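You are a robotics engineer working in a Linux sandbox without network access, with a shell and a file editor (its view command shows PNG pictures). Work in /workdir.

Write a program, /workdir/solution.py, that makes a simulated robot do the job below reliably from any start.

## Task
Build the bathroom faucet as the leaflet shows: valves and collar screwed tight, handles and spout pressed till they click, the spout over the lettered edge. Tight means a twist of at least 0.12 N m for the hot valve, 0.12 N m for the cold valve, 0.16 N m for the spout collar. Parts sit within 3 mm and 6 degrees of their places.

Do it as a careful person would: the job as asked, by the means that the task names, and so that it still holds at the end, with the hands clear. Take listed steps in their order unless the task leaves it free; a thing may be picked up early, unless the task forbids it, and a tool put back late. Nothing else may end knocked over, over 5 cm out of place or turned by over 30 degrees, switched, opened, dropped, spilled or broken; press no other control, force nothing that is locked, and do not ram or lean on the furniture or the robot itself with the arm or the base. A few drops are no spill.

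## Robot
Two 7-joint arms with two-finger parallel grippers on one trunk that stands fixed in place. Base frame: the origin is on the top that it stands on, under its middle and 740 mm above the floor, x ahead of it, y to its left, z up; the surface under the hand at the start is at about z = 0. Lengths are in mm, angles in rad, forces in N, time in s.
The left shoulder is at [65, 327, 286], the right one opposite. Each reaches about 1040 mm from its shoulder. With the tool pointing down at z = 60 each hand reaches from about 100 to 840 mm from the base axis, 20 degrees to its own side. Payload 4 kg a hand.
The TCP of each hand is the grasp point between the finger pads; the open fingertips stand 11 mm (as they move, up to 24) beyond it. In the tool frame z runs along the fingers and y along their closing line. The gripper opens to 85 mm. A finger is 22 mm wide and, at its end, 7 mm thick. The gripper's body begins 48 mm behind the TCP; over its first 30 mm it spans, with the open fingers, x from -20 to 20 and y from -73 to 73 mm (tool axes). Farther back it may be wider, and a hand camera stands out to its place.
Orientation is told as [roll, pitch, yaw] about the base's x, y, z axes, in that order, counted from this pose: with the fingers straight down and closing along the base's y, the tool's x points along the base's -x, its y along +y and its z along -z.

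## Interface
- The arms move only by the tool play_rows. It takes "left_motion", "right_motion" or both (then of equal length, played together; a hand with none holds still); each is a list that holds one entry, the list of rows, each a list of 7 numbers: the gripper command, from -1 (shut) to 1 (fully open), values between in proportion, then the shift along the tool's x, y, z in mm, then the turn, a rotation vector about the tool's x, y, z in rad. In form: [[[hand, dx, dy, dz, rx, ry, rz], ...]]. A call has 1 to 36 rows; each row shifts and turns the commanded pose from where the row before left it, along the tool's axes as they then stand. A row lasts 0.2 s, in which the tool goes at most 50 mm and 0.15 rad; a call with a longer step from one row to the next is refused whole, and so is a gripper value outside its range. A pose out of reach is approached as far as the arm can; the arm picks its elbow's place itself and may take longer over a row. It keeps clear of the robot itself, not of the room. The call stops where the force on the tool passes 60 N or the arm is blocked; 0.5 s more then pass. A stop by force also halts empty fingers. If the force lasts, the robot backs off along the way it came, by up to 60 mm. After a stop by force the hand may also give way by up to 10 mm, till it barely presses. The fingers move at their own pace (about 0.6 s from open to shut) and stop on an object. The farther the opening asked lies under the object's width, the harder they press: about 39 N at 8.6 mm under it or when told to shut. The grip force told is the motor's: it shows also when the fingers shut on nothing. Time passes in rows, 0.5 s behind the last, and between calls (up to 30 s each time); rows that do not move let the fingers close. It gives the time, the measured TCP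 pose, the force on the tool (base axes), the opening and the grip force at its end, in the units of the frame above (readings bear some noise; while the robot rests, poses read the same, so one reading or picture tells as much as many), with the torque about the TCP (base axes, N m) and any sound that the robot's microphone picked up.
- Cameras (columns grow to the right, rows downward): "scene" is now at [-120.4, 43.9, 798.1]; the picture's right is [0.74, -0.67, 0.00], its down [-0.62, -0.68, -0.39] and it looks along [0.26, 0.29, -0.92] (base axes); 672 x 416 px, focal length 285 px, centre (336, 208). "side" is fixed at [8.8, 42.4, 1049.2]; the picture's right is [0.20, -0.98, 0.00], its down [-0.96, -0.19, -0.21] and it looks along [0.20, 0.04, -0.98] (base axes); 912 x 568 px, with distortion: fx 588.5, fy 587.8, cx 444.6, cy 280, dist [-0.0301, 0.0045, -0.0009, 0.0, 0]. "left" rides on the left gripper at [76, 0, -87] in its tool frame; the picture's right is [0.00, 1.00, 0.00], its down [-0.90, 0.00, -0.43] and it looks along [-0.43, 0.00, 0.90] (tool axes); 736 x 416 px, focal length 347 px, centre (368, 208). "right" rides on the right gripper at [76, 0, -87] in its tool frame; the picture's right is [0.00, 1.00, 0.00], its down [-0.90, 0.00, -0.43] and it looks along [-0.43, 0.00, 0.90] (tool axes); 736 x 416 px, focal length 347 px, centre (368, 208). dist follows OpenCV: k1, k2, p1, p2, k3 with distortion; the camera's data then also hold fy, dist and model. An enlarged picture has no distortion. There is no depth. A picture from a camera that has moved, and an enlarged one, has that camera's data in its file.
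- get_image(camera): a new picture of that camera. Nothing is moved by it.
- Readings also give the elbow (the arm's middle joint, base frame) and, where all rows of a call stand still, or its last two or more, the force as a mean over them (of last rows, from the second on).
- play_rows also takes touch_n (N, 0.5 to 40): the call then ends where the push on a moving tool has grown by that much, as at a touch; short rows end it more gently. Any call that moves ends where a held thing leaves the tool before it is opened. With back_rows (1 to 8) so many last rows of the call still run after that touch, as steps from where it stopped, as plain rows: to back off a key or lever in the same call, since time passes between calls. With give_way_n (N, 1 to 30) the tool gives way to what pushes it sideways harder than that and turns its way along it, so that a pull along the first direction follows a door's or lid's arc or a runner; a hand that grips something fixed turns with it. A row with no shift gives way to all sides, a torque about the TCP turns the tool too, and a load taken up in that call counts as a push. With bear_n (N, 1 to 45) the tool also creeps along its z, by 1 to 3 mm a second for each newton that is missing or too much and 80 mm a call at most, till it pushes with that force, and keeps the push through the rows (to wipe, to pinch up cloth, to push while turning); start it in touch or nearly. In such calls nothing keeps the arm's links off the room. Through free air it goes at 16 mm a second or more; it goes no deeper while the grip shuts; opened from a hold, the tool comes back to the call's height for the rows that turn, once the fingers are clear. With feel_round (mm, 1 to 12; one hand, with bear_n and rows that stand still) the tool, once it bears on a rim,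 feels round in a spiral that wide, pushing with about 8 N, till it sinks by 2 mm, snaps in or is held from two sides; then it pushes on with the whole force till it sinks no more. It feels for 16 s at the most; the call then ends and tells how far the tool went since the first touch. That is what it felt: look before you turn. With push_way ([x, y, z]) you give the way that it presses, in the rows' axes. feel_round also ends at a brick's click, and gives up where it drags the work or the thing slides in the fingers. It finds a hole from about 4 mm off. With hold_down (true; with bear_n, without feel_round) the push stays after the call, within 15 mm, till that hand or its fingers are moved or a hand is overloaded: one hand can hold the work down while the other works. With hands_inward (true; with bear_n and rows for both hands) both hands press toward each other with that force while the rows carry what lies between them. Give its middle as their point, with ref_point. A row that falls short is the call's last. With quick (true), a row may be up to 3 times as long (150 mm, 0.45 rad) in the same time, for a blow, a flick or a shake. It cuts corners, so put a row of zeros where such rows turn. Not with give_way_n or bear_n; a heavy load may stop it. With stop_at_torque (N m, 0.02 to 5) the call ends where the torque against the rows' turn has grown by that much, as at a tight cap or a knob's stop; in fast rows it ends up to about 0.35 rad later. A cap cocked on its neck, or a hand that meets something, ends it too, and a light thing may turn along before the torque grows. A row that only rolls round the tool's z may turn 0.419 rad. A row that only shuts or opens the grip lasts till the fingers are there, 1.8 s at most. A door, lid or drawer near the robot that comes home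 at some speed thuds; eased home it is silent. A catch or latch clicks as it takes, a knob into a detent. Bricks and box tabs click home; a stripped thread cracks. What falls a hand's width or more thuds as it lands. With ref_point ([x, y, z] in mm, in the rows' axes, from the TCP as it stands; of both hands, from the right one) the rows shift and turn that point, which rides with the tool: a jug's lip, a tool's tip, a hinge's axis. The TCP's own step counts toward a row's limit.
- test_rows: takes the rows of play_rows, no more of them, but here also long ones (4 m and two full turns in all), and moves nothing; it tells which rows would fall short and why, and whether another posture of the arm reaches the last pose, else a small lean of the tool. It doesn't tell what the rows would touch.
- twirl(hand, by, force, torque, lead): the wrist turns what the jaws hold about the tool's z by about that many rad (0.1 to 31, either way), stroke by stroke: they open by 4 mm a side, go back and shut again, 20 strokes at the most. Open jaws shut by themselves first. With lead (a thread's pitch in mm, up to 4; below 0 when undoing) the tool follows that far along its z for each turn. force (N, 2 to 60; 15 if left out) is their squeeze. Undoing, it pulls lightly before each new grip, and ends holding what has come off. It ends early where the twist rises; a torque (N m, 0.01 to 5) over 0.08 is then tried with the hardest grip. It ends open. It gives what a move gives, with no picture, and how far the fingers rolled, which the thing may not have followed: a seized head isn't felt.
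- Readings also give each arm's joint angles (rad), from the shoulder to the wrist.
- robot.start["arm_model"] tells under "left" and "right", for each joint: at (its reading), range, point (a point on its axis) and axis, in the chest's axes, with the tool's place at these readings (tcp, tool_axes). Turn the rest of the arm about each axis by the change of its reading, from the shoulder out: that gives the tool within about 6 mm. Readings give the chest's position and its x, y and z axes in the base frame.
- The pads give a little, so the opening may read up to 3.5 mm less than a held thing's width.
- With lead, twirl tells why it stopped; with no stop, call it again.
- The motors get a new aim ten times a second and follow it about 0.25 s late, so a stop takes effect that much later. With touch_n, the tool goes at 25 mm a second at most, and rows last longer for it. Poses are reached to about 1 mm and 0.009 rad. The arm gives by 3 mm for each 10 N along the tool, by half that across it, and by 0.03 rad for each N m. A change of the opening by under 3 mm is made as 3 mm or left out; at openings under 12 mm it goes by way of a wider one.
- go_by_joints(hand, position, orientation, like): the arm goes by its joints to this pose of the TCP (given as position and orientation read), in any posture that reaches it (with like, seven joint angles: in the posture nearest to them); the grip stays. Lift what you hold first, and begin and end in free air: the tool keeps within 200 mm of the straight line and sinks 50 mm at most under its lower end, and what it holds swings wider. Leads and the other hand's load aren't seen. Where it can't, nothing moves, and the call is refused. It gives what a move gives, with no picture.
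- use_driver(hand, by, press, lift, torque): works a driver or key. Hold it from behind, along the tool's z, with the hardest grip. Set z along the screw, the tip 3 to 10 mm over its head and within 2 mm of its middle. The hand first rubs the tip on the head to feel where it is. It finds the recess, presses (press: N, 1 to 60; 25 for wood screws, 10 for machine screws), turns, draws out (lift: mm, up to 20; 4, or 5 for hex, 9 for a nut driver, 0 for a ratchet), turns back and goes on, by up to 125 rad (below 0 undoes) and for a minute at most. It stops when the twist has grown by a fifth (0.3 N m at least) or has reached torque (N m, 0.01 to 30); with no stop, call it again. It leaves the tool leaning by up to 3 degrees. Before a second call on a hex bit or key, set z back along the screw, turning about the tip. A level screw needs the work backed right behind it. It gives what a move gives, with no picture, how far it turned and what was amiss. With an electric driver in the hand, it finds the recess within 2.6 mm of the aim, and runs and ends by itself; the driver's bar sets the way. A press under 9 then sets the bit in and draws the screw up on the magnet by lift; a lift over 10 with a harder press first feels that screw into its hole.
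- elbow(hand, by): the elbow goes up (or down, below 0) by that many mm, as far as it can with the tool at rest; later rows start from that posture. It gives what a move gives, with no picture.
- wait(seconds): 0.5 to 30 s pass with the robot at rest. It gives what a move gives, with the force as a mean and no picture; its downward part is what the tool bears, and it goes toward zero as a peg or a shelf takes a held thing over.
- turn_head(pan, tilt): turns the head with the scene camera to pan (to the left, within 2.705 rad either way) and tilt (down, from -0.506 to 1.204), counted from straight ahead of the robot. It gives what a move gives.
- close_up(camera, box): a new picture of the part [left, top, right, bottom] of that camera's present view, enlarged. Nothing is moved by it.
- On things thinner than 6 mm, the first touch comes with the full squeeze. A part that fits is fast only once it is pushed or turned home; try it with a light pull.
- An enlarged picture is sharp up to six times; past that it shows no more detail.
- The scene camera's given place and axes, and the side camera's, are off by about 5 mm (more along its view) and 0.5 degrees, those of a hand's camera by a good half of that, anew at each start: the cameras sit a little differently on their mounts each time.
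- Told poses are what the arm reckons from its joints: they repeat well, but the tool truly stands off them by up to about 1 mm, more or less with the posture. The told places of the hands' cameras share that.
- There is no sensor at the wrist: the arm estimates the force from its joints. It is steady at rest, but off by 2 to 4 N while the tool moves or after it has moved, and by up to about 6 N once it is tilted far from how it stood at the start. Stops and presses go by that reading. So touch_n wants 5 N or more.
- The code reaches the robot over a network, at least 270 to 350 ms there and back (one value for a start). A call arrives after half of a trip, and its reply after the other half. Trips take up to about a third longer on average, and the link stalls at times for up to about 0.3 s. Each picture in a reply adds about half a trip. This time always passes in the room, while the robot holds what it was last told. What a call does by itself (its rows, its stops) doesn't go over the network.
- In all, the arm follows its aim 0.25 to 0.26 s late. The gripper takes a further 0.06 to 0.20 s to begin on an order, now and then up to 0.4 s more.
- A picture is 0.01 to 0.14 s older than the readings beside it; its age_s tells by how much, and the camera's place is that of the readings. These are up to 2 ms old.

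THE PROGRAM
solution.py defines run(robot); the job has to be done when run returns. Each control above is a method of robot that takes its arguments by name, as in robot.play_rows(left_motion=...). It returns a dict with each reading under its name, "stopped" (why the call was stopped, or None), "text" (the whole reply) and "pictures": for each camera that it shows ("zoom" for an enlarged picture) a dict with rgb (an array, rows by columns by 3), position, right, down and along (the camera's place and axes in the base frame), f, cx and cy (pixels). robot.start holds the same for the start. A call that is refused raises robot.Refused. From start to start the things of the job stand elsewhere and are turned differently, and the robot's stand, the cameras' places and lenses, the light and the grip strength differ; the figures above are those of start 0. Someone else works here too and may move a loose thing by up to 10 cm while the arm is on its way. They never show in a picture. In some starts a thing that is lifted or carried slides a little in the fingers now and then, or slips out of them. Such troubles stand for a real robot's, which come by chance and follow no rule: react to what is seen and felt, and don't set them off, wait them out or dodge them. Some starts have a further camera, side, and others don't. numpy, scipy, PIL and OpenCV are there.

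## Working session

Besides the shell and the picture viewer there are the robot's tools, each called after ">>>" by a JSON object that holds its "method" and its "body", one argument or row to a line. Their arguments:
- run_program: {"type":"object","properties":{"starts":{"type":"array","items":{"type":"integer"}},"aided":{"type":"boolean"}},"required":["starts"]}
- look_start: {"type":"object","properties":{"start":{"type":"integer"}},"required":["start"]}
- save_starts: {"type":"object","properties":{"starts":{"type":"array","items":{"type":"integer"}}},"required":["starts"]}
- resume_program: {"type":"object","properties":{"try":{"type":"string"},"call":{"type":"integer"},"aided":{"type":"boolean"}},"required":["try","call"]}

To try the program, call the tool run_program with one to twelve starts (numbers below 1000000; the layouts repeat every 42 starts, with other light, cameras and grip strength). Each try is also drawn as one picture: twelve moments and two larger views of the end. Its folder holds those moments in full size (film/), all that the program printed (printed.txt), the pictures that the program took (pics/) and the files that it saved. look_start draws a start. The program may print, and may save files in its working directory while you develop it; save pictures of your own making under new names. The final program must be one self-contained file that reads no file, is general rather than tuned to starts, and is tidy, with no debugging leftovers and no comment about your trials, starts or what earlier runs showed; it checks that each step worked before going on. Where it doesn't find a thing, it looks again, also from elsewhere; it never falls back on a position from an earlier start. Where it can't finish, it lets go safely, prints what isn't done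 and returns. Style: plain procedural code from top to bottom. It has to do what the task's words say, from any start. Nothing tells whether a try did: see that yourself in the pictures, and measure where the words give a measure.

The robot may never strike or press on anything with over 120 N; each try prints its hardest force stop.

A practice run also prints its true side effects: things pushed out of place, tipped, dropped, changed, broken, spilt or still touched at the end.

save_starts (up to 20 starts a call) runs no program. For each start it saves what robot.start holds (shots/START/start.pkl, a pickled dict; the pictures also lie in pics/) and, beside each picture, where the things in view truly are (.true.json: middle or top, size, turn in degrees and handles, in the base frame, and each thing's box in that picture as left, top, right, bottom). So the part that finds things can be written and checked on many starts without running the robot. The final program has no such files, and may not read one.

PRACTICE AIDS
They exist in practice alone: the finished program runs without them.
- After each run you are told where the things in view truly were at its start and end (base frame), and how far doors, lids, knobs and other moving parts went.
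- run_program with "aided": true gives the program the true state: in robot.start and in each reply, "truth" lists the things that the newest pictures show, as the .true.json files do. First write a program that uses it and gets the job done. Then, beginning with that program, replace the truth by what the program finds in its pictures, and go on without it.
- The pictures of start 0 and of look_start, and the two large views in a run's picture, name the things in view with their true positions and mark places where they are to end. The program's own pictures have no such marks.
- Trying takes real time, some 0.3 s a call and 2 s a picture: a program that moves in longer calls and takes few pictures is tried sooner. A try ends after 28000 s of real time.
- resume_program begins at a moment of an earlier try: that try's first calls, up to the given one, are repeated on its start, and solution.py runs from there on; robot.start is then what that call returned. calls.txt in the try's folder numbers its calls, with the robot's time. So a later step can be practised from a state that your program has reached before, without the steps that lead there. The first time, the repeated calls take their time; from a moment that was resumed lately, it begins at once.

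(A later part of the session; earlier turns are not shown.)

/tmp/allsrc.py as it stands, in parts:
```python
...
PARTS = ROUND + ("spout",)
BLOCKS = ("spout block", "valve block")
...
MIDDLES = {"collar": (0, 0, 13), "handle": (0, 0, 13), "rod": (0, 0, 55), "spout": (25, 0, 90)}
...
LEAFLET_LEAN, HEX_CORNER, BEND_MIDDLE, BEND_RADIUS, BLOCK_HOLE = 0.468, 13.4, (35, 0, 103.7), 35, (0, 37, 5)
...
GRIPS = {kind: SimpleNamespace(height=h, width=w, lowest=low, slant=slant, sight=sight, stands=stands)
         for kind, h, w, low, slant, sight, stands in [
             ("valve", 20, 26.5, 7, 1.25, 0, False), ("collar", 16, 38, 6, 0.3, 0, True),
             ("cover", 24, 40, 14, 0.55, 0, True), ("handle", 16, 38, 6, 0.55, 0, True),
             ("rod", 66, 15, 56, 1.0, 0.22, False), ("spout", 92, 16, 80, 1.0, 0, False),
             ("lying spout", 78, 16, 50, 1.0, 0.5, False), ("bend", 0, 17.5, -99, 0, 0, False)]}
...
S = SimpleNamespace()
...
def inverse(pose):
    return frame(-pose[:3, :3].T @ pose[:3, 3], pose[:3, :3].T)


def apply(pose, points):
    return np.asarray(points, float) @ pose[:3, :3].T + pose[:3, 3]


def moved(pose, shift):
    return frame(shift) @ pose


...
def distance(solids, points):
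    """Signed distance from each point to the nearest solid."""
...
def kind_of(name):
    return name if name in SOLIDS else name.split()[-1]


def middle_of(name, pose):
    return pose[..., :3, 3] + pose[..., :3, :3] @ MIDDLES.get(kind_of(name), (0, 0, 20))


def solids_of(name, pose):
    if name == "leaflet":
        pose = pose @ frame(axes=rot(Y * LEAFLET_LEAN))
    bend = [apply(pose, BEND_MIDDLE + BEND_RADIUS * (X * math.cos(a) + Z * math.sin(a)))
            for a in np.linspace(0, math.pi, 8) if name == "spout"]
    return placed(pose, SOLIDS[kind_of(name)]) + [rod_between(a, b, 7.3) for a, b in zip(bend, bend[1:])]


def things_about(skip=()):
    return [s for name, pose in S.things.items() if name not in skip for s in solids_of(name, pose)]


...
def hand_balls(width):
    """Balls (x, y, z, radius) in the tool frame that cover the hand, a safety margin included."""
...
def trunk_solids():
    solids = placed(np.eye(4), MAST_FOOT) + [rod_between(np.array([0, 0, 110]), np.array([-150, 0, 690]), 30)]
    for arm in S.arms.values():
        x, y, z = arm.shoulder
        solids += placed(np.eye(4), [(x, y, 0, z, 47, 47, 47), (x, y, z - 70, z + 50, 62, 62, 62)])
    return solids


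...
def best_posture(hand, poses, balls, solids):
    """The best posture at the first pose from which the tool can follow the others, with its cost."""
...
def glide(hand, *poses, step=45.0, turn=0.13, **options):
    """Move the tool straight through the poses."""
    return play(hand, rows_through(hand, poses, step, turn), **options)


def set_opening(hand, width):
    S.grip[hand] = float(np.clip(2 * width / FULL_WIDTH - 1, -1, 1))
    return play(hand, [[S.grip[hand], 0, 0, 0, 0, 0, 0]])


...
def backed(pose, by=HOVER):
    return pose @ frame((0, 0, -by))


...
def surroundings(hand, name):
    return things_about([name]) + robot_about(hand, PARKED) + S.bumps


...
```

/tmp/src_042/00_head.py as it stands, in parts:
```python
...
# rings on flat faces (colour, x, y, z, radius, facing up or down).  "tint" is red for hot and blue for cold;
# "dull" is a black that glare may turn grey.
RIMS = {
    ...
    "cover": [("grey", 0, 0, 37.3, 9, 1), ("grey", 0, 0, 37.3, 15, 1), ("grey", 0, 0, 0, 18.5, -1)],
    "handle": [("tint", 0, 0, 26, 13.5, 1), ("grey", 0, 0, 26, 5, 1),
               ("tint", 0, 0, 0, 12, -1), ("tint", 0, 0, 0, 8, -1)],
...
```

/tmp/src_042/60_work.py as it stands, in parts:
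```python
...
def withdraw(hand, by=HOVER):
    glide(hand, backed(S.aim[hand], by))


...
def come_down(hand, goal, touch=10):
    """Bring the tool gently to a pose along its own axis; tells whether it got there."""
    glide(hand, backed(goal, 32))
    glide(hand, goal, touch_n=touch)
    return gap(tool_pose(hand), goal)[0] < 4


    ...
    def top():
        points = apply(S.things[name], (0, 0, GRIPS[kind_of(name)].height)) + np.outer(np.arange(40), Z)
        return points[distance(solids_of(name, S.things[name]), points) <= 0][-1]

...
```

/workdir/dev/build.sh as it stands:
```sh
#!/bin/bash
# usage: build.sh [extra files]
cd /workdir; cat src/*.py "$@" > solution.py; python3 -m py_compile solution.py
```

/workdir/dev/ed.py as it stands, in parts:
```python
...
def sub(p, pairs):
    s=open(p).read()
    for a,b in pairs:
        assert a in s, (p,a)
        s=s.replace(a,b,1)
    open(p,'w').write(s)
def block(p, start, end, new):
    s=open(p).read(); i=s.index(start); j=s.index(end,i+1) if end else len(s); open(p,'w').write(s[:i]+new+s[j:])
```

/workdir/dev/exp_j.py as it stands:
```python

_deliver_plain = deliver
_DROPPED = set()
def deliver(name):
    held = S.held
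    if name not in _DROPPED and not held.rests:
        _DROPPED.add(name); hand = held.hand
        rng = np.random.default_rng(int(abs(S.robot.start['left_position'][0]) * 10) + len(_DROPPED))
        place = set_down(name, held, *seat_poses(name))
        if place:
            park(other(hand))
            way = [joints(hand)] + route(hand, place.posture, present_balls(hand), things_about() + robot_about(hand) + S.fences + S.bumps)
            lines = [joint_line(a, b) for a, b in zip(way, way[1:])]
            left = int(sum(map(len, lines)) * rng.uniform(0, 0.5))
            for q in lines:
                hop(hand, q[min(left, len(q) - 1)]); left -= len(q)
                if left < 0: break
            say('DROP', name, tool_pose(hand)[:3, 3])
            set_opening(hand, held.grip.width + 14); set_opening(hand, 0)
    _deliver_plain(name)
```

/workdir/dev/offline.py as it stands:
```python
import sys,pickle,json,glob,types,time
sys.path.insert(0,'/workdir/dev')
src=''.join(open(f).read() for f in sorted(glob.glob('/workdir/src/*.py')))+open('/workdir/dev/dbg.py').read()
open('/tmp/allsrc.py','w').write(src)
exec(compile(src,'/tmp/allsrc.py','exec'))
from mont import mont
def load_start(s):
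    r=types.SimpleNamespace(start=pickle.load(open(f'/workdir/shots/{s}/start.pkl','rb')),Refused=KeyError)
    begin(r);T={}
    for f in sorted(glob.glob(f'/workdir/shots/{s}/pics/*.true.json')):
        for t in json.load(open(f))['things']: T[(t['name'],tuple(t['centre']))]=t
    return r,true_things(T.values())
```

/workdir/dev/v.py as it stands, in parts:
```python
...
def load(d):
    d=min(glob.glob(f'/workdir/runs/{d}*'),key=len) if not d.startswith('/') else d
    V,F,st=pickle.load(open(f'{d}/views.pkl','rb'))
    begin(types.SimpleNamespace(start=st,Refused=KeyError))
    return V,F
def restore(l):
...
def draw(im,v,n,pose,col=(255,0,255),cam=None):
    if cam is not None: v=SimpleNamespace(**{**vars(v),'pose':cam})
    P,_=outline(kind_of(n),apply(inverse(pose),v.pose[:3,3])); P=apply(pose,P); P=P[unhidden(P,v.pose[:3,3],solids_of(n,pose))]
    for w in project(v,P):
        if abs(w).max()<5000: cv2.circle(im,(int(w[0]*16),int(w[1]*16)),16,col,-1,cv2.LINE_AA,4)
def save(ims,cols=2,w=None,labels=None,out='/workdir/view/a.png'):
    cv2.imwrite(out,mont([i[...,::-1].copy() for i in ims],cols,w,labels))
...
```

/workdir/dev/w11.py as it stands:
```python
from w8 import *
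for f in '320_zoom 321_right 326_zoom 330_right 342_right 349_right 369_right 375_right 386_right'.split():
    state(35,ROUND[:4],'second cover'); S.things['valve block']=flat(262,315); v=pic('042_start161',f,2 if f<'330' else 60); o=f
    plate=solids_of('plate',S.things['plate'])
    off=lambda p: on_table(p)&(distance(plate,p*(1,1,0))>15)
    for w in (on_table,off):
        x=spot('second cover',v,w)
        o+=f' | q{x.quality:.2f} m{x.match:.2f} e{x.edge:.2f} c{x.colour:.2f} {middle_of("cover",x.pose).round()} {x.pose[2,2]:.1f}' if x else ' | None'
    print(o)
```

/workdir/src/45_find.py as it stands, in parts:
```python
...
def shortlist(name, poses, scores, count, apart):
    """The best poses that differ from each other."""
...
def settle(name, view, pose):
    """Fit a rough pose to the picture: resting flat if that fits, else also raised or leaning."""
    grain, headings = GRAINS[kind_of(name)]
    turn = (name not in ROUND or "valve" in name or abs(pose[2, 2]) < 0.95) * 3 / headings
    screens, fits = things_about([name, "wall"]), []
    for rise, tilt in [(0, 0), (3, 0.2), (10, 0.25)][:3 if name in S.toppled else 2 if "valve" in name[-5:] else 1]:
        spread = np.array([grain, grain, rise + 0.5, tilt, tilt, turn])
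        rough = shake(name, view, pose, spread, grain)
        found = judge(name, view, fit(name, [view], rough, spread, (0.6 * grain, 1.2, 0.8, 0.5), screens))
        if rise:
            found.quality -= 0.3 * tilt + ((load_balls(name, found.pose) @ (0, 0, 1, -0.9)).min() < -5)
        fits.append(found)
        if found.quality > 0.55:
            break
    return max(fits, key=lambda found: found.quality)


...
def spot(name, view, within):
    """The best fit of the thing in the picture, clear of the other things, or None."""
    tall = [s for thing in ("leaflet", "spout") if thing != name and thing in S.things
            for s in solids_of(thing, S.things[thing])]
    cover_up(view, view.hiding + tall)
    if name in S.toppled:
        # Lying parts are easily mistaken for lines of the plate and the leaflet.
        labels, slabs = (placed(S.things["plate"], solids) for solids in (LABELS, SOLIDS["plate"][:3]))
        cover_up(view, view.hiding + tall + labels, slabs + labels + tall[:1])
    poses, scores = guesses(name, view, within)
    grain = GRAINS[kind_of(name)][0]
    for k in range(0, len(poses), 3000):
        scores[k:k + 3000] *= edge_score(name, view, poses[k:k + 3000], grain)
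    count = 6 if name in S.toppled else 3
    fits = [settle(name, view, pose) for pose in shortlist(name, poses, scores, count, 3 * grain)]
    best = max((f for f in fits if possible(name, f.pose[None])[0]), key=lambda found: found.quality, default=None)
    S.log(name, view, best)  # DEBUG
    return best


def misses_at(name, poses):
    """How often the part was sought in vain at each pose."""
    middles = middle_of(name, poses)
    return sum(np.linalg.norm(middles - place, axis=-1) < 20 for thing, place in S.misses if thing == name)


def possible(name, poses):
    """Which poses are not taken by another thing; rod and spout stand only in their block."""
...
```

```bash
cd /workdir/dev; python3 - <<'E'
from ed import *
sub('src/45_find.py',[('''    for rise, tilt in [(0, 0), (3, 0.2), (10, 0.25)][:3 if name in S.toppled else 2 if "valve" in name[-5:] else 1]:
        spread''','''    tries = (5 if name == "spout" else 3) if name in S.toppled else 2 if kind_of(name) == "valve" else 1
    for rise, tilt in [(0, 0), (3, 0.2), (10, 0.25), (6, 0.15), (6, 0.15)][:tries]:
        if len(fits) > 2:
            pose = max(fits, key=lambda found: found.match + found.edge).pose
        spread'''),
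('''    count = 6 if name in S.toppled else 3
    fits = [settle(name, view, pose) for pose in shortlist(name, poses, scores, count, 3 * grain)]
''','''    groups, count = [scores], 3
    if name in S.toppled:
        # The many likenesses on the chrome plate must not crowd out what lies beside it.
        over = distance(slabs, middle_of(name, poses) * (1, 1, 0)) < 15
        groups, count = [scores * over, scores * ~over], 6
    fits = [settle(name, view, pose) for group in groups for pose in shortlist(name, poses, group, count, 3 * grain)]
''')])
E
python3 w11.py | cut -c1-75; python3 w8.py; cat c5.py | head -40
```

```text
320_zoom | q0.57 m0.53 e0.60 c1.00 [356. 396.  21.] 0.0 | q0.56 m0.52 e0.60
321_right | q0.68 m0.79 e0.58 c1.00 [354. 389.  21.] 0.0 | q0.68 m0.78 e0.5
326_zoom | q0.60 m0.72 e0.49 c1.00 [354. 389.  20.] 0.0 | q0.60 m0.72 e0.49
330_right | q0.02 m0.10 e0.35 c0.57 [308. 231.  20.] 0.0 | q0.02 m0.14 e0.2
342_right | q0.09 m0.27 e0.30 c0.95 [364.  57.  59.] -0.3 | q0.02 m0.11 e0.
349_right | q0.19 m0.29 e0.40 c0.83 [311. 118.  66.] -0.2 | None
369_right | q0.27 m0.62 e0.73 c1.00 [355.  42.  43.] 0.0 | None
375_right | q0.09 m0.32 e0.39 c1.00 [352.  -1.  38.] 0.0 | None
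386_right | q0.50 m0.46 e0.54 c1.00 [356. 390.  20.] 0.0 | q0.51 m0.49 e0.5
415_zoom q0.53 m0.47 e0.67 c0.92 [223.  48.  13.] [ 0.3   0.95 -0.04] 6.6
421_left q0.38 m0.45 e0.40 c0.92 [221.  41.  24.] [ 0.15  0.98 -0.1 ] 6.5
422_zoom q0.37 m0.28 e0.54 c0.91 [222.  44.   9.] [0.25 0.97 0.04] 6.6
451_zoom q0.35 m0.38 e0.44 c0.94 [220.  49.   8.] [0.05 1.   0.04] 7.4
520_left q0.31 m0.22 e0.41 c0.88 [236.  47.  11.] [0. 1. 0.] 7.3
521_zoom q0.36 m0.42 e0.54 c0.78 [230.  44.  18.] [ 0.4   0.91 -0.11] 6.8
534_left q0.56 m0.61 e0.66 c0.92 [227.  44.  20.] [ 0.28  0.96 -0.06] 6.6
535_zoom q0.60 m0.64 e0.64 c0.92 [227.  44.  20.] [ 0.28  0.96 -0.07] 6.5
543_zoom q0.63 m0.77 e0.59 c0.89 [227.  44.  19.] [ 0.26  0.96 -0.05] 6.0
655_zoom q0.50 m0.49 e0.60 c0.92 [231.  45.  17.] [ 0.29  0.96 -0.03] 6.6
673_zoom q0.58 m0.60 e0.64 c1.00 [226.  46.  14.] [ 0.25  0.97 -0.01] 6.5
683_zoom q0.51 m0.55 e0.56 c0.99 [226.  46.  17.] [ 0.28  0.96 -0.03] 7.3
from c4 import *
N={'valve cover':'first cover','hot faucet handle':'hot handle','cold faucet handle':'cold handle','spout collar':'collar','plug rod':'rod','faucet spout':'spout'}
ims=[]
for s in (8,19,26):
    TT,L=load_run(f'019_start{s}'); T=L[-1]['things']
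    for l in L:
        if not l['tag'].startswith('near'): continue
        n=N.get(l['tag'][5:],l['tag'][5:])
        if 'valve' in n and s!=8: continue
        v=prep(l,T); S.things={k:p for k,p in T.items() if k in('plate','leaflet','spout block','valve block')}
        c=v.pose[:3,3]+rays(v,np.array(v.rgb.shape[1::-1])/2)*(v.pose[2,3]-15)/-rays(v,np.array(v.rgb.shape[1::-1])/2)[2]
        t=time.time(); f=spot(n,v,lambda p: np.linalg.norm((p-c)[:,:2],axis=1)<100,True)
        if f: ims.append(crop(v,n,f.pose,f'{s} q{f.quality:.2f} m{f.match:.2f} e{f.edge:.2f} c{f.colour:.2f} t{np.degrees(angle_between(f.pose[:3,2],Z)):.0f} {time.time()-t:.1f}s',R={'spout':90,'rod':60}.get(n,32)))
grid(ims,7)
```

```bash
cd /workdir; dev/build.sh dev/dbg.py dev/exp_j.py
```

```text
(no output)
```

>>> {"method": "run_program", "body": {
  "starts": [168,170,177,186]
}}

```text
start 168: the program ran to its end; ended at 2865 s after 1049 calls; force stops 1, the hardest at 94 N; side effects: none; picture: runs/043_start168/film.png
truly, at the start (base frame, mm): valve cover middle [117.0, 139.0, 19.0], turned -64.0 degrees; valve cover middle [291.0, 535.0, 19.0], turned -70.0 degrees; plug rod middle [270.0, -76.0, 41.0], turned -79.0 degrees; hot valve middle [363.0, 355.0, 12.0], turned -28.0 degrees; hot faucet handle middle [166.0, -127.0, 13.0], turned -179.0 degrees; cold valve middle [171.0, 555.0, 12.0], turned -134.0 degrees; cold faucet handle middle [334.0, 183.0, 13.0], turned 41.0 degrees; spout collar middle [282.0, 412.0, 13.0], turned 43.0 degrees; faucet spout middle [221.0, -9.0, 80.0], turned -79.0 degrees; leaflet middle [528.0, 207.0, 133.0], turned -90.0 degrees; spout block middle [263.0, -37.0, 17.0], turned -79.0 degrees; valve block middle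 [162.0, 465.0, 10.0], turned -90.0 degrees
truly, at the end (base frame, mm): valve cover middle [202.0, 306.0, 57.0], turned -91.0 degrees; valve cover middle [202.0, 155.0, 57.0], turned -145.0 degrees; plug rod middle [240.0, 230.0, 74.0], turned -57.0 degrees; hot valve middle [202.0, 305.0, 66.0], turned 150.0 degrees; hot faucet handle middle [202.0, 305.0, 90.0], turned 14.0 degrees; cold valve middle [202.0, 155.0, 66.0], turned -164.0 degrees; cold faucet handle middle [202.0, 155.0, 90.0], turned 63.0 degrees; spout collar middle [202.0, 230.0, 52.0], turned 10.0 degrees; faucet spout middle [168.0, 230.0, 111.0], turned -91.0 degrees
The faucet is built.

start 170: the program ran to its end; ended at 4023 s after 1356 calls; force stops 0; side effects: none; picture: runs/043_start170/film.png
truly, at the start (base frame, mm): valve cover middle [191.0, 251.0, 19.0], turned -94.0 degrees; valve cover middle [94.0, 235.0, 19.0], turned 144.0 degrees; plug rod middle [375.0, -202.0, 41.0], turned -59.0 degrees; hot valve middle [165.0, 125.0, 12.0], turned -98.0 degrees; hot faucet handle middle [457.0, 148.0, 13.0], turned -86.0 degrees; cold valve middle [378.0, 250.0, 12.0], turned -79.0 degrees; cold faucet handle middle [112.0, -61.0, 13.0], turned 1.0 degrees; spout collar middle [370.0, 368.0, 13.0], turned 150.0 degrees; faucet spout middle [306.0, -155.0, 80.0], turned -59.0 degrees; spout block middle [355.0, -167.0, 17.0], turned -59.0 degrees; leaflet middle [610.0, 51.0, 133.0], turned -92.0 degrees; valve block middle [262.0, 315.0, 10.0], turned -90.0 degrees
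truly, at the end (base frame, mm): valve cover middle [302.0, 155.0, 57.0], turned -37.0 degrees; valve cover middle [301.0, 5.0, 57.0], turned 13.0 degrees; plug rod middle [386.0, -74.0, 37.0], turned -63.0 degrees; hot valve middle [302.0, 155.0, 66.0], turned 92.0 degrees; hot faucet handle middle [302.0, 155.0, 90.0], turned -81.0 degrees; cold valve middle [302.0, 5.0, 66.0], turned -172.0 degrees; cold faucet handle middle [302.0, 5.0, 90.0], turned -81.0 degrees; spout collar middle [302.0, 80.0, 52.0], turned 91.0 degrees; faucet spout middle [284.0, -176.0, 79.0], turned -80.0 degrees
Stopped: the rod could not be fitted (no hand can get at the rod). Not done: rod, spout.

start 177: the program ran to its end; ended at 1698 s after 694 calls; force stops 0; side effects: none; picture: runs/043_start177/film.png
truly, at the start (base frame, mm): valve cover middle [159.0, 556.0, 19.0], turned 59.0 degrees; valve cover middle [395.0, 548.0, 19.0], turned 42.0 degrees; plug rod middle [415.0, -103.0, 41.0], turned -91.0 degrees; hot valve middle [408.0, 332.0, 12.0], turned 96.0 degrees; hot faucet handle middle [469.0, 172.0, 13.0], turned -55.0 degrees; cold valve middle [122.0, 255.0, 12.0], turned -22.0 degrees; cold faucet handle middle [260.0, -95.0, 13.0], turned -163.0 degrees; spout collar middle [449.0, 435.0, 13.0], turned -42.0 degrees; faucet spout middle [381.0, -27.0, 80.0], turned -91.0 degrees; spout block middle [416.0, -63.0, 17.0], turned -91.0 degrees; leaflet middle [628.0, 282.0, 133.0], turned -89.0 degrees; valve block middle [262.0, 465.0, 10.0], turned -90.0 degrees
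truly, at the end (base frame, mm): valve cover middle [302.0, 155.0, 57.0], turned -27.0 degrees; valve cover middle [302.0, 306.0, 57.0], turned 128.0 degrees; plug rod middle [339.0, 230.0, 74.0], turned 79.0 degrees; hot valve middle [302.0, 305.0, 66.0], turned -14.0 degrees; hot faucet handle middle [302.0, 305.0, 90.0], turned -46.0 degrees; cold valve middle [302.0, 155.0, 66.0], turned -73.0 degrees; cold faucet handle middle [302.0, 155.0, 90.0], turned -132.0 degrees; spout collar middle [302.0, 230.0, 52.0], turned -104.0 degrees; faucet spout middle [268.0, 231.0, 111.0], turned -91.0 degrees
The faucet is built.

start 186: the program ran to its end; ended at 5481 s after 1933 calls; force stops 0; side effects: none; picture: runs/043_start186/film.png
truly, at the start (base frame, mm): valve cover middle [43.0, 237.0, 19.0], turned 17.0 degrees; valve cover middle [311.0, 512.0, 19.0], turned 89.0 degrees; plug rod middle [164.0, -36.0, 41.0], turned -122.0 degrees; hot valve middle [282.0, 394.0, 12.0], turned -122.0 degrees; hot faucet handle middle [321.0, 117.0, 13.0], turned 101.0 degrees; cold valve middle [306.0, 230.0, 12.0], turned 43.0 degrees; cold faucet handle middle [308.0, 47.0, 13.0], turned 106.0 degrees; spout collar middle [69.0, 453.0, 13.0], turned -142.0 degrees; faucet spout middle [173.0, 47.0, 80.0], turned -122.0 degrees; leaflet middle [539.0, 166.0, 133.0], turned -90.0 degrees; spout block middle [185.0, -2.0, 17.0], turned -122.0 degrees; valve block middle [162.0, 465.0, 10.0], turned -90.0 degrees
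truly, at the end (base frame, mm): valve cover middle [202.0, 155.0, 57.0], turned -174.0 degrees; valve cover middle [202.0, 306.0, 57.0], turned -16.0 degrees; plug rod middle [164.0, -36.0, 41.0], turned -122.0 degrees; hot valve middle [202.0, 305.0, 66.0], turned -104.0 degrees; hot faucet handle middle [202.0, 305.0, 90.0], turned -86.0 degrees; cold valve middle [202.0, 155.0, 66.0], turned -120.0 degrees; cold faucet handle middle [254.0, 119.0, 31.0], turned 88.0 degrees; spout collar middle [202.0, 230.0, 52.0], turned -148.0 degrees; faucet spout middle [173.0, 47.0, 80.0], turned -122.0 degrees
Stopped: the cold handle could not be fitted (the cold handle is not to be found). Not done: cold handle, rod, spout.
```

```bash
cd /workdir; for s in 168 170 177 186; do echo == $s; grep -h "DROP\|ODD\|CRASH" runs/043_start$s/say.txt | cut -c1-230 | head -24; done
```

```text
== 168
150 DROP hot valve [362.5 344.7  49.3]
427 DROP cold valve [259.8 519.8  89.6]
784 DROP collar [272.  396.   81.9]
1015 DROP first cover [175.4 232.6 257.3]
1016 ODD play_rows {} heard: thud
1229 DROP second cover [312.  507.2  74.9]
1302 DROP hot handle [ 169.9 -104.   213.4]
1304 ODD play_rows {} heard: thud
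1388 DROP cold handle [294.6 181.4 103.3]
1457 DROP rod [290.4  69.2 184.8]
1459 ODD play_rows {} heard: thud
1822 ODD play_rows {}  stopped in row 3 (right hand): the force on the tool passed its limit at 94 N (the readings are from after the stop); the commanded pose is now the measured one
1918 DROP spout [254.1  82.  211.6]
1920 ODD play_rows {} heard: thud | 
== 170
123 DROP hot valve [167.    7.7  59.5]
152 ODD go_by_joints {'hand': 'right'} stopped (right hand): the held thing left the tool; the commanded pose is now the measured one
154 ODD go_by_joints {'hand': 'right'} stopped (right hand): the held thing left the tool; the commanded pose is now the measured one
453 DROP cold valve [388.6 207.6 160.9]
455 ODD play_rows {} heard: thud
712 ODD go_by_joints {'hand': 'left'} stopped (left hand): the held thing left the tool; the commanded pose is now the measured one
937 DROP first cover [222.6 231.5 103.3]
1003 DROP second cover [143.1 204.2  82.4]
1150 DROP hot handle [424.5 154.2  90.6]
1223 DROP cold handle [211.9 -39.6  98.3]
1368 DROP rod [383.2 -74.  159.1]
== 177
151 DROP hot valve [359.4 317.9  88. ]
468 DROP cold valve [250.2  11.5  56.1]
709 DROP collar [444.5 416.7  57.2]
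945 DROP first cover [399.3 489.5  92.1]
1088 DROP second cover [276.3 488.5 105.7]
1155 DROP hot handle [429.6 216.5  95.3]
1284 DROP cold handle [301.4  -4.  168.9]
1285 ODD play_rows {} heard: thud
1365 DROP rod [ 417.3 -102.9  222.7]
1366 ODD play_rows {} heard: thud
1563 DROP spout [395.   67.1 198.2]
== 186
164 DROP hot valve [418.1  80.9  50.2]
456 DROP cold valve [245.9 232.6 356.7]
457 ODD play_rows {} heard: thud
892 DROP collar [351.7 -66.   91.4]
1123 DROP first cover [233.9 425.1 100.2]
1292 DROP second cover [138.9 200.2 138.6]
1293 ODD play_rows {} heard: thud
1613 DROP hot handle [310.3 161.3  78.5]
1696 DROP cold handle [254.3 118.4 123.1]
```

```bash
cd /workdir; awk '$1>=1457 && $1<=1920' runs/043_start168/say.txt | grep -v "view" | cut -c1-170 | tail -32; awk '$2>=1800 && $2<=1835' runs/043_start168/calls.txt; awk '$1>=1790 && $1<=1850' runs/043_start168/say.txt | grep view | tr '\n' ';'
```

```text
1793 rod [244.1 213.8  38.1] z[-133. -988.   80.] y-1.70 None
1793   drag right [45.  0.  0.] 0.30 0
1810      found spout block 0.28 [263. -37.  20.]
1810      found rod 0.35 [246. 199.  26.]
1810 rod [237.2 146.   13.4] z[156. 959. 235.] y1.89 None
1810   drag right [43.47 11.65  0.  ] 0 5
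1816      found rod 0.45 [243. 211.  25.]
1822 ODD play_rows {}  stopped in row 3 (right hand): the force on the tool passed its limit at 94 N (the readings are from after the stop); the commanded pose is now the
1829      found rod 0.32 [263. 238.  42.]
1829      found rod 0.52 [314. 322.   9.]
1829 rod [287.  273.7   9.2] z[484. 875.   1.] y-0.07 ('left', 0.66, True)
1856      found valve block 0.44 [181. 461.  20.]
1856      found rod 0.56 [314. 323.   7.]
1856   seen [284.3 276.2   2.4] z[533. 842.  80.] y1.01 off [1.11 0.06]
1876     track rod [0.86 0.85 0.83 0.88 0.6  0.81] 0.86 [-0.51 -0.07  0.6 ] [ 0.   -0.01  0.  ]
1876   plate 0.16 [-0.96 -0.51  0.23]
1882   lowered -0.80 [-0.5 -0.3 -1.7]
1884      found rod 0.52 [240. 230.  94.]
1884     track rod [0.63 0.63 0.38 0.37 0.28 0.4 ] 0.63 [-0.09 -0.2   0.65] [-0. -0. -0.]
1884   seat 0.63 0.44 0.83 [37.9 -0.2 38.7] z[  -0.    0. 1000.] y0.00
1888      found rod 0.68 [240. 230.  93.]
1888     track rod [0.89 0.85 0.83 0.91 0.92 0.37] 0.89 [-0.07 -0.2  -0.06] [0. 0. 0.]
1888   seat 0.89 0.48 1.00 [37.9 -0.2 37.9] z[   0.   -1. 1000.] y0.00
1890      found rod 0.65 [240. 230.  93.]
1890     track rod [0.85 0.85 0.88 0.8  0.73 0.36] 0.85 [ 0.03 -0.04 -0.06] [ 0. -0.  0.]
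1890   seat 0.85 0.46 1.00 [38.  -0.  37.9] z[  -1.   -2. 1000.] y-0.00
1890 spout [252.9  -1.3   5.2] z[   0.    0. 1000.] y-2.98 ('right', 0, True)
1905      found spout block 0.96 [262. -37.  19.]
1905      found spout 0.74 [231.  -7.  94.]
1905   seen [255.1  -2.8   4.1] z[   0.    0. 1000.] y-2.96 off [2.88 0.02]
1918 DROP spout [254.1  82.  211.6]
1920 ODD play_rows {} heard: thud | 
676 1802.0 s go_by_joints
677 1804.7 s go_by_joints
678 1807.3 s go_by_joints
679 1810.0 s go_by_joints
680 1810.3 s get_image
681 1811.3 s close_up
682 1814.2 s play_rows
683 1816.4 s go_by_joints
684 1816.7 s get_image
685 1817.4 s close_up
686 1820.4 s play_rows
687 1822.1 s play_rows
688 1823.4 s play_rows
689 1826.7 s play_rows
690 1827.9 s play_rows
691 1829.4 s play_rows
692 1829.7 s get_image
693 1830.3 s close_up
1793    view 155 left;1810    view 156 right;1810    view 157 right;1816    view 158 right;1816    view 159 right;1829    view 160 right;1829    view 161 right;
```

```bash
cd /workdir; echo 170; awk '$1>=1368' runs/043_start170/say.txt | grep -v "view" | cut -c1-130 | head -16;  awk '$1>=1368' runs/043_start170/say.txt | grep view | head -8 | tr '\n' ';'; echo; echo 186; awk '$1>=1696' runs/043_start186/say.txt | grep -v "view" | cut -c1-130 | head -16; awk '$1>=1696' runs/043_start186/say.txt | grep view | head -8 | tr '\n' ';'
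```

```text
170
1368 DROP rod [383.2 -74.  159.1]
1371 TROUBLE rod the rod has slipped out
1373      found spout block 0.94 [ 354. -167.   20.]
1373      found rod 0.32 [342.  46.  26.]
1373      found spout block 0.96 [ 354. -166.   20.]
1373      found rod 0.39 [349.  95.  43.]
1373      found spout 0.66 [ 313. -150.   94.]
1387      found spout block 0.95 [ 354. -166.   20.]
1387      found rod 0.36 [340.  46.  26.]
1387      found spout 0.47 [ 314. -150.   95.]
1387      found spout block 0.95 [ 354. -166.   20.]
1387      found rod 0.36 [349.  88.  42.]
1387      found spout 0.45 [ 315. -151.   95.]
1400      found spout block 0.96 [ 354. -167.   20.]
1400      found spout 0.51 [ 314. -150.   95.]
1400      found rod 0.26 [ 315. -134.   33.]
1373    view 102 left;1373    view 103 left;1387    view 104 left;1387    view 105 left;1400    view 106 left;1400    view 107 left;1412    view 108 left;1412    view 109 left;
186
1696 DROP cold handle [254.3 118.4 123.1]
1699 TROUBLE cold handle the cold handle has slipped out
1754      found cold handle 0.42 [257. 121.  41.]
1754 cold handle [264.  126.4  31.4] z[-525. -402.  750.] y-2.34 ('left', 0.26, False)
1764      found spout block 0.40 [184.  -2.  19.]
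1764      found cold handle 0.32 [247. 128.  43.]
1764      found cold handle 0.33 [245. 129.  38.]
1764     track cold handle [0.21 0.21 0.23 0.25 0.26 0.21] 0.31 [-6.67 -5.01 -0.72] [0.   0.   0.02]
1770      found cold handle 0.37 [244. 120.  62.]
1906      found cold handle 0.26 [239. 114.  40.]
1947 TROUBLE cold handle the cold handle is not to be found
1963      found cold handle 0.36 [235. 117.  40.]
2002      found cold handle 0.39 [245. 130.  35.]
2019   POSTURE from [ 0.7  -0.03 -0.02  1.1  -0.27  0.96  0.78] like [ 0.12 -0.62 -0.07  0.52  0.28  1.65  0.5 ] got [ 0.54 -0.45 
2047      found cold handle 0.25 [220. 114.  58.]
2100      found cold handle 0.31 [249. 121.  59.]
1703    view 118 right;1703    view 119 right;1714    view 120 scene;1714    view 121 scene;1714    view 122 scene;1714    view 123 scene;1714    view 124 scene;1714    view 125 scene;
```

```bash
cd /workdir/dev; cat > w12.py <<'E'
from v import *
ims=[];L=[]
for run,ks in (('043_start168',(158,159)),('043_start170',(102,105)),('043_start186',(118,))):
    V,F=load(run)
    for k in ks:
        v=restore(V[k]); im=v.rgb.copy()
        for f in F:
            if f['n']==k and f.get('quality',0)>.4 and f['name']=='rod': draw(im,v,f['name'],f['pose'],cam=f['cam'])
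        ims.append(im); L.append(f'{run[4:]} {k}')
    if run.endswith('186'):
        k=[i for i,l in enumerate(V) if 1760<l['clock']<1767][-1]; ims.append(restore(V[k]).rgb); L.append(f'186 {k}')
save(ims,3,500,L)
E
python3 w12.py
```

```text
(no output)
```

View /workdir/view/a.png

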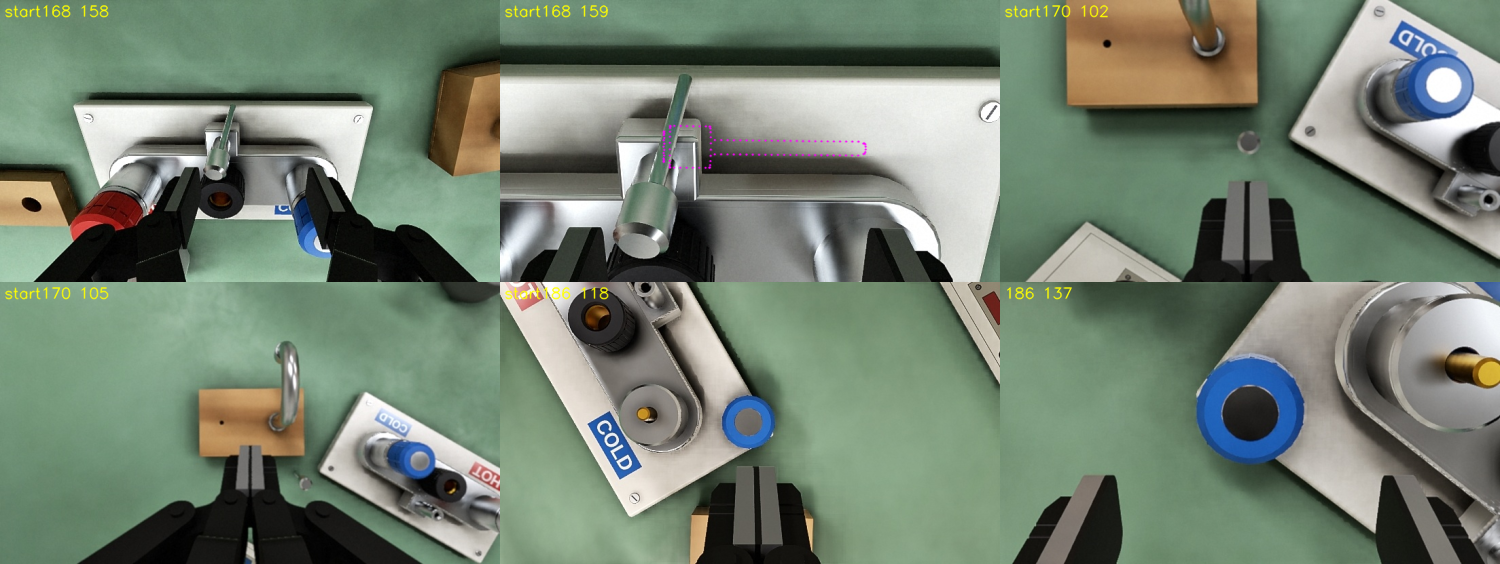

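```bash
cd /workdir/dev; cat resume.py; cat exp_k.py; grep -n "def possible" -A 18 ../src/45_find.py; grep -n "def drag(" -A 30 ../src/60_work.py; grep -n "def come_down" -A 7 ../src/60_work.py
```

```text
# usage: resume.py run:view:first_part ...  -> /tmp/resume_state.py (to be appended last); prints the calls to resume at
import sys,glob,pickle,base64,zlib,numpy as np
states=[]
for a in sys.argv[1:]:
    d,k,part=a.split(':'); d=min(glob.glob(f'/workdir/runs/{d}*'),key=len); V,F,st=pickle.load(open(d+'/views.pkl','rb')); l=dict(V[int(k)])
    if 'pictures' not in st:
        st0=pickle.load(open(f"/workdir/shots/{int(d.split('start')[1])}/start.pkl",'rb')); st['pictures']={c:dict(p,rgb=p['rgb'].shape) for c,p in st0['pictures'].items()}
    calls=[x.split() for x in open(d+'/calls.txt') if x[0].isdigit()]
    call=min((c for c in calls if c[3] in('close_up','get_image')),key=lambda c:abs(float(c[1])-l['clock']))[0]
    for key in ('jpg','hiding','truth'): l.pop(key,None)
    l['part']=part.replace('_',' '); l['start']=st; states.append(l); print(d.split('/')[-1],'call',call)
blob=base64.b85encode(zlib.compress(pickle.dumps(states)))
open('/tmp/resume_state.py','w').write(f'''
import base64, zlib
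_STATES = pickle.loads(zlib.decompress(base64.b85decode({blob!r})))
class _Proxy:
    def __init__(self, robot, start): self._r, self.start = robot, start
    def __getattr__(self, k): return getattr(self._r, k)
_begin = begin
def begin(robot):
    global PARTS_LEFT
    l = min(_STATES, key=lambda l: sum(np.abs(l['q'][h] - robot.start[h + '_joint angles']).sum() for h in HANDS))
    st = dict(l['start']); st['pictures'] = {{c: dict(p, rgb=np.zeros(p['rgb'])) for c, p in st['pictures'].items()}}
    _begin(_Proxy(robot, st)); S.now = robot.start
    S.things, S.mount, S.table, S.toppled = l['things'], l['mount'], l['table'], l['toppled']
    S.plates = l.get('plates') or {{h: S.things['plate'] for h in HANDS if not np.allclose(S.mount[h], MOUNT)}}
    S.offsets = l.get('offsets') or S.offsets; S.last_seen = l.get('last_seen') or {{}}
    S.head_error = l.get('head_error', np.eye(4)); S.fences = l.get('fences', [])
    S.held = l['held'] and SimpleNamespace(**l['held'])
    S.done = list(PARTS[:PARTS.index(l['part'])]); S.skip = list(S.done)
    if S.held: vars(S.held).setdefault('rests', [])
    for n in S.done: S.things[n] = seat(n, SEATS[n].home)
    for h in HANDS: S.aim[h] = tool_pose(h); S.grip[h] = -1 if S.held and S.held.hand == h else 2 * opening(h) / FULL_WIDTH - 1
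def survey(): pass
_install = install
def install(name):
    if name not in S.skip: _install(name)
''')

_install_plain = install
def install(name):
    _install_plain(name)
    if name == 'hot valve' and not S.skip: raise Trouble('test over')
294:def possible(name, poses):
295-    """Which poses are not taken by another thing; rod and spout stand only in their block."""
296-    others = things_about([name, "wall"] + (["plate", *BLOCKS] if name in PARTS else list(PARTS)))
297-    core = poses[:, :3, 3] + MIDDLES.get(kind_of(name), (0, 0, 20))[2] * poses[:, :3, 2]
298-    free = distance(others, core) > 7
299-    if name in PARTS:
300-        fixed = solids_of("plate", S.things["plate"]) + trunk_solids()
301-        free &= distance(fixed, core) > GRIPS[kind_of(name)].width / 2 - 5
302-    free &= misses_at(name, poses) < 2
303-    if name in ("rod", "spout") and "spout block" in S.things:
304-        foot = np.abs(apply(inverse(S.things["spout block"]), poses[:, :3, 3]))
305-        free &= (np.linalg.norm(foot - BLOCK_HOLE, axis=1) < 18) | (poses[:, 2, 2] < 0.9)
306-    if name == "leaflet":
307-        free &= poses[:, :3, 0] @ S.things["plate"][:3, 0] > 0.93
308-    return free
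141:def drag(name):
142-    """Slide a part that the jaws can't get at toward free table, with the shut fingertips on its top."""
143-    def top():
144-        points = apply(S.things[name], (0, 0, GRIPS[kind_of(name)].height)) + np.outer(np.arange(40), Z)
145-        return points[distance(solids_of(name, S.things[name]), points) <= 0][-1]
146-
147-    point = top()
148-    for shift, aside, lean in itertools.product(drag_shifts(name, S.things[name])[:6], (0, 5), (0, 0.3, 0.6)):
149-        axes = [rot(Z * a) @ TOOL_DOWN @ rot(Y * s * lean) for a in TURNS[::2] for s in {1, -1 if lean else 1}]
150-        tools = [frame(point + each @ (0, aside, -fingertip(0)), each) for each in axes]
151-        way = either_hand(name, [[backed(tool), tool, moved(tool, shift)] for tool in tools], hand_balls(2))
152-        if way:
153-            break
154-    else:
155-        lose(name, point)
156-        raise Trouble(f"no hand can get at the {name}")
157-    hand = way.hand
158-    say("  drag", hand, shift, lean, aside)  # DEBUG
159-    if not go_over(name, way, 45):
160-        return
161-    at = moved(way.at, top() - point)
162-    set_opening(hand, 0)
163-    glide(hand, backed(at), backed(at, 14))
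164-    glide(hand, backed(at, -6), touch_n=6)
165-    glide(hand, moved(S.aim[hand], shift), step=4, bear_n=7, give_way_n=15)
166-    withdraw(hand)
167-    S.things[name] = moved(S.things[name], 0.7 * shift)
168-    set_opening(hand, 50)
169-    look_closer(hand, name)
170-
171-
24:def come_down(hand, goal, touch=10):
25-    """Bring the tool gently to a pose along its own axis; tells whether it got there."""
26-    glide(hand, backed(goal, 32))
27-    glide(hand, goal, touch_n=touch)
28-    return gap(tool_pose(hand), goal)[0] < 4
29-
30-
31-def go_over(name, way, width):
```

```bash
cd /workdir/dev; python3 - <<'E'
from ed import *
block('src/45_find.py','def possible(name, poses):','    if name == "leaflet":\n        free &=','''def possible(name, poses):
    """Which poses are not taken by another thing; rod and spout stand only in their block, or a fallen rod on end."""
    others = things_about([name, "wall"] + (["plate", *BLOCKS] if name in PARTS else list(PARTS)))
    height = MIDDLES.get(kind_of(name), (0, 0, 20))[2]
    feet, core = poses[:, :3, 3], poses[:, :3, 3] + height * poses[:, :3, 2]
    free = (distance(others, core) > 7) & (misses_at(name, poses) < 2)
    if name in PARTS:
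        fixed = solids_of("plate", S.things["plate"]) + trunk_solids()
        free &= distance(fixed, core) > min(GRIPS[kind_of(name)].width / 2, height) - 5
    if name in ("rod", "spout") and "spout block" in S.things:
        stands = np.linalg.norm(np.abs(apply(inverse(S.things["spout block"]), feet)) - BLOCK_HOLE, axis=1) < 18
        if name == "rod" and name in S.toppled:
            stands |= (feet[:, 2] < 10) & (distance(things_about([name]), feet + 8 * Z) > 3)
        free &= stands | (poses[:, 2, 2] < 0.9)
''')
sub('src/60_work.py',[('''    at = moved(way.at, top() - point)
    set_opening(hand, 0)
    glide(hand, backed(at), backed(at, 14))
    glide(hand, backed(at, -6), touch_n=6)
    glide(hand, moved(S.aim[hand], shift), step=4, bear_n=7, give_way_n=15)
    withdraw(hand)
    S.things[name] = moved(S.things[name], 0.7 * shift)
''','''    at = moved(way.at, top() - point)
    if not best_posture(hand, [backed(at), at], hand_balls(0), surroundings(hand, name)):
        return
    set_opening(hand, 0)
    glide(hand, backed(at))
    if come_down(hand, backed(at, 14)):
        glide(hand, backed(at, -6), touch_n=6)
        glide(hand, moved(S.aim[hand], shift), step=4, bear_n=7, give_way_n=15)
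        S.things[name] = moved(S.things[name], 0.7 * shift)
    withdraw(hand)
'''),('''def come_down(hand, goal, touch=10):
    """Bring the tool gently to a pose along its own axis; tells whether it got there."""
    glide(hand, backed(goal, 32))
    glide(hand, goal, touch_n=touch)
''','''def come_down(hand, goal):
    """Bring the tool gently to a pose along its own axis; tells whether it got there."""
    glide(hand, backed(goal, 32), touch_n=15)
    glide(hand, goal, touch_n=10)
''')])
E
grep -n "come_down(" ../src/*.py; cat > w13.py <<'E'
from v import *
for run,name,ks in (('043_start170','rod',range(102,116)),('043_start186','cold handle',(118,119,121,136,137))):
    V,F=load(run)
    for k in ks:
        v=restore(V[k]); S.things.pop(name,None); S.toppled.add(name); x=spot(name,v,on_table)
        print(run[4:],k,V[k]['tag'],x and f'q{x.quality:.2f} {middle_of(name,x.pose).round()} up{x.pose[2,2]:.2f}')
E
python3 w13.py
```

```text
../src/60_work.py:24:def come_down(hand, goal):
../src/60_work.py:56:    if come_down(hand, grasp):
../src/60_work.py:166:    if come_down(hand, backed(at, 14)):
../src/60_work.py:227:    if not come_down(hand, backed(bottom, rise)):
../src/60_work.py:294:    if come_down(hand, grasp):
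start170 102 left q0.67 [385. -74.  58.] up1.00
start170 103 left q0.47 [385. -75.  60.] up1.00
start170 104 left q0.33 [340.  45.  24.] up-0.39
start170 105 left q0.35 [336. 130.  25.] up0.08
start170 106 left q0.19 [275. -19.  26.] up0.08
start170 107 left q0.29 [274.  59.  42.] up0.08
start170 108 left q0.16 [278. -19.  25.] up0.08
start170 109 left q0.28 [267.  78.  26.] up0.08
start170 110 scene q0.48 [773. 320.   7.] up0.08
start170 111 scene q0.58 [384. -75.  59.] up1.00
start170 112 scene q0.29 [308. -38.  25.] up0.08
start170 113 scene q0.30 [384. -74.  59.] up1.00
start170 114 scene q0.24 [293. 114.  43.] up0.08
start170 115 scene q0.00 [ 271. -615.    7.] up0.08
start186 118 right q0.86 [254. 119.  32.] up1.00
start186 119 right q0.79 [254. 119.  33.] up1.00
start186 121 scene q0.23 [250. 123.  47.] up-0.33
start186 136 left q0.58 [255. 121.  31.] up-0.96
start186 137 left q0.32 [254. 119.  32.] up1.00
```

```bash
cd /workdir/dev; python3 - <<'E'
from ed import *
sub('src/00_head.py',[('''("grey", 0, 0, 26, 5, 1)''','''("dull", 0, 0, 26, 5, 1)'''),('''# "dull" is a black that glare may turn grey.''','''# "dull" is anything from black to white, as glare has it.''')])
E
python3 w13.py | tail -5; python3 resume.py 043_start170:102:rod 043_start186:118:cold_handle 043_start168:156:rod; ./build.sh dev/dbg.py /tmp/resume_state.py
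```

```text
start186 118 right q0.86 [254. 119.  32.] up1.00
start186 119 right q0.79 [254. 119.  33.] up1.00
start186 121 scene q0.23 [250. 123.  47.] up-0.33
start186 136 left q0.74 [254. 119.  33.] up1.00
start186 137 left q0.80 [254. 119.  32.] up1.00
043_start170 call 555
043_start186 call 610
043_start168 call 680
```

>>> {"method": "resume_program", "body": {
  "try": "043_start170",
  "call": 555
}}

```text
start 170: the program ran to its end; ended at 3122 s after 449 calls; force stops 0; side effects: none; picture: runs/044_start170/film.png
truly, at the start (base frame, mm): valve cover middle [191.0, 251.0, 19.0], turned -94.0 degrees; valve cover middle [94.0, 235.0, 19.0], turned 144.0 degrees; plug rod middle [375.0, -202.0, 41.0], turned -59.0 degrees; hot valve middle [165.0, 125.0, 12.0], turned -98.0 degrees; hot faucet handle middle [457.0, 148.0, 13.0], turned -86.0 degrees; cold valve middle [378.0, 250.0, 12.0], turned -79.0 degrees; cold faucet handle middle [112.0, -61.0, 13.0], turned 1.0 degrees; spout collar middle [370.0, 368.0, 13.0], turned 150.0 degrees; faucet spout middle [306.0, -155.0, 80.0], turned -59.0 degrees; spout block middle [355.0, -167.0, 17.0], turned -59.0 degrees; leaflet middle [610.0, 51.0, 133.0], turned -92.0 degrees; valve block middle [262.0, 315.0, 10.0], turned -90.0 degrees
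truly, at the end (base frame, mm): valve cover middle [302.0, 155.0, 57.0], turned -37.0 degrees; valve cover middle [301.0, 5.0, 57.0], turned 13.0 degrees; plug rod middle [386.0, -108.0, 26.0], turned -160.0 degrees; hot valve middle [302.0, 155.0, 66.0], turned 92.0 degrees; hot faucet handle middle [302.0, 155.0, 90.0], turned -81.0 degrees; cold valve middle [302.0, 5.0, 66.0], turned -172.0 degrees; cold faucet handle middle [302.0, 5.0, 90.0], turned -82.0 degrees; spout collar middle [302.0, 80.0, 52.0], turned 91.0 degrees; faucet spout middle [306.0, -155.0, 80.0], turned -59.0 degrees
Stopped: the rod could not be fitted (no hand can get at the rod). Not done: rod, spout.
```

>>> {"method": "resume_program", "body": {
  "try": "043_start186",
  "call": 610
}}

```text
start 186: the program ran to its end; ended at 1780 s after 97 calls; force stops 0; side effects: none; picture: runs/045_start186/film.png
truly, at the start (base frame, mm): valve cover middle [43.0, 237.0, 19.0], turned 17.0 degrees; valve cover middle [311.0, 512.0, 19.0], turned 89.0 degrees; plug rod middle [164.0, -36.0, 41.0], turned -122.0 degrees; hot valve middle [282.0, 394.0, 12.0], turned -122.0 degrees; hot faucet handle middle [321.0, 117.0, 13.0], turned 101.0 degrees; cold valve middle [306.0, 230.0, 12.0], turned 43.0 degrees; cold faucet handle middle [308.0, 47.0, 13.0], turned 106.0 degrees; spout collar middle [69.0, 453.0, 13.0], turned -142.0 degrees; faucet spout middle [173.0, 47.0, 80.0], turned -122.0 degrees; leaflet middle [539.0, 166.0, 133.0], turned -90.0 degrees; spout block middle [185.0, -2.0, 17.0], turned -122.0 degrees; valve block middle [162.0, 465.0, 10.0], turned -90.0 degrees
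truly, at the end (base frame, mm): valve cover middle [-22.0, 231.0, 19.0], turned 5.0 degrees; valve cover middle [427.0, 379.0, 20.0], turned 173.0 degrees; plug rod middle [240.0, 230.0, 74.0], turned -76.0 degrees; hot valve middle [202.0, 305.0, 66.0], turned -104.0 degrees; hot faucet handle middle [336.0, 94.0, 13.0], turned -32.0 degrees; cold valve middle [202.0, 155.0, 66.0], turned -120.0 degrees; cold faucet handle middle [202.0, 155.0, 90.0], turned 110.0 degrees; spout collar middle [51.0, 244.0, 13.0], turned -78.0 degrees; faucet spout middle [168.0, 230.0, 111.0], turned -90.0 degrees
The faucet is built.
```

>>> {"method": "resume_program", "body": {
  "try": "043_start168",
  "call": 680
}}

```text
start 168: the program ran to its end; ended at 4258 s after 646 calls; force stops 0; side effects: none; picture: runs/046_start168/film.png
truly, at the start (base frame, mm): valve cover middle [117.0, 139.0, 19.0], turned -64.0 degrees; valve cover middle [291.0, 535.0, 19.0], turned -70.0 degrees; plug rod middle [270.0, -76.0, 41.0], turned -79.0 degrees; hot valve middle [363.0, 355.0, 12.0], turned -28.0 degrees; hot faucet handle middle [166.0, -127.0, 13.0], turned -179.0 degrees; cold valve middle [171.0, 555.0, 12.0], turned -134.0 degrees; cold faucet handle middle [334.0, 183.0, 13.0], turned 41.0 degrees; spout collar middle [282.0, 412.0, 13.0], turned 43.0 degrees; faucet spout middle [221.0, -9.0, 80.0], turned -79.0 degrees; leaflet middle [528.0, 207.0, 133.0], turned -90.0 degrees; spout block middle [263.0, -37.0, 17.0], turned -79.0 degrees; valve block middle [162.0, 465.0, 10.0], turned -90.0 degrees
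truly, at the end (base frame, mm): valve cover middle [202.0, 306.0, 57.0], turned -91.0 degrees; valve cover middle [202.0, 155.0, 57.0], turned -145.0 degrees; plug rod middle [254.0, 225.0, 53.0], turned -95.0 degrees; hot valve middle [202.0, 305.0, 66.0], turned 150.0 degrees; hot faucet handle middle [202.0, 305.0, 90.0], turned 14.0 degrees; cold valve middle [202.0, 155.0, 66.0], turned -164.0 degrees; cold faucet handle middle [202.0, 155.0, 90.0], turned 63.0 degrees; spout collar middle [202.0, 230.0, 52.0], turned 10.0 degrees; faucet spout middle [221.0, -10.0, 80.0], turned -79.0 degrees
Stopped: the rod could not be fitted (no hand can get at the rod). Not done: rod, spout.
```

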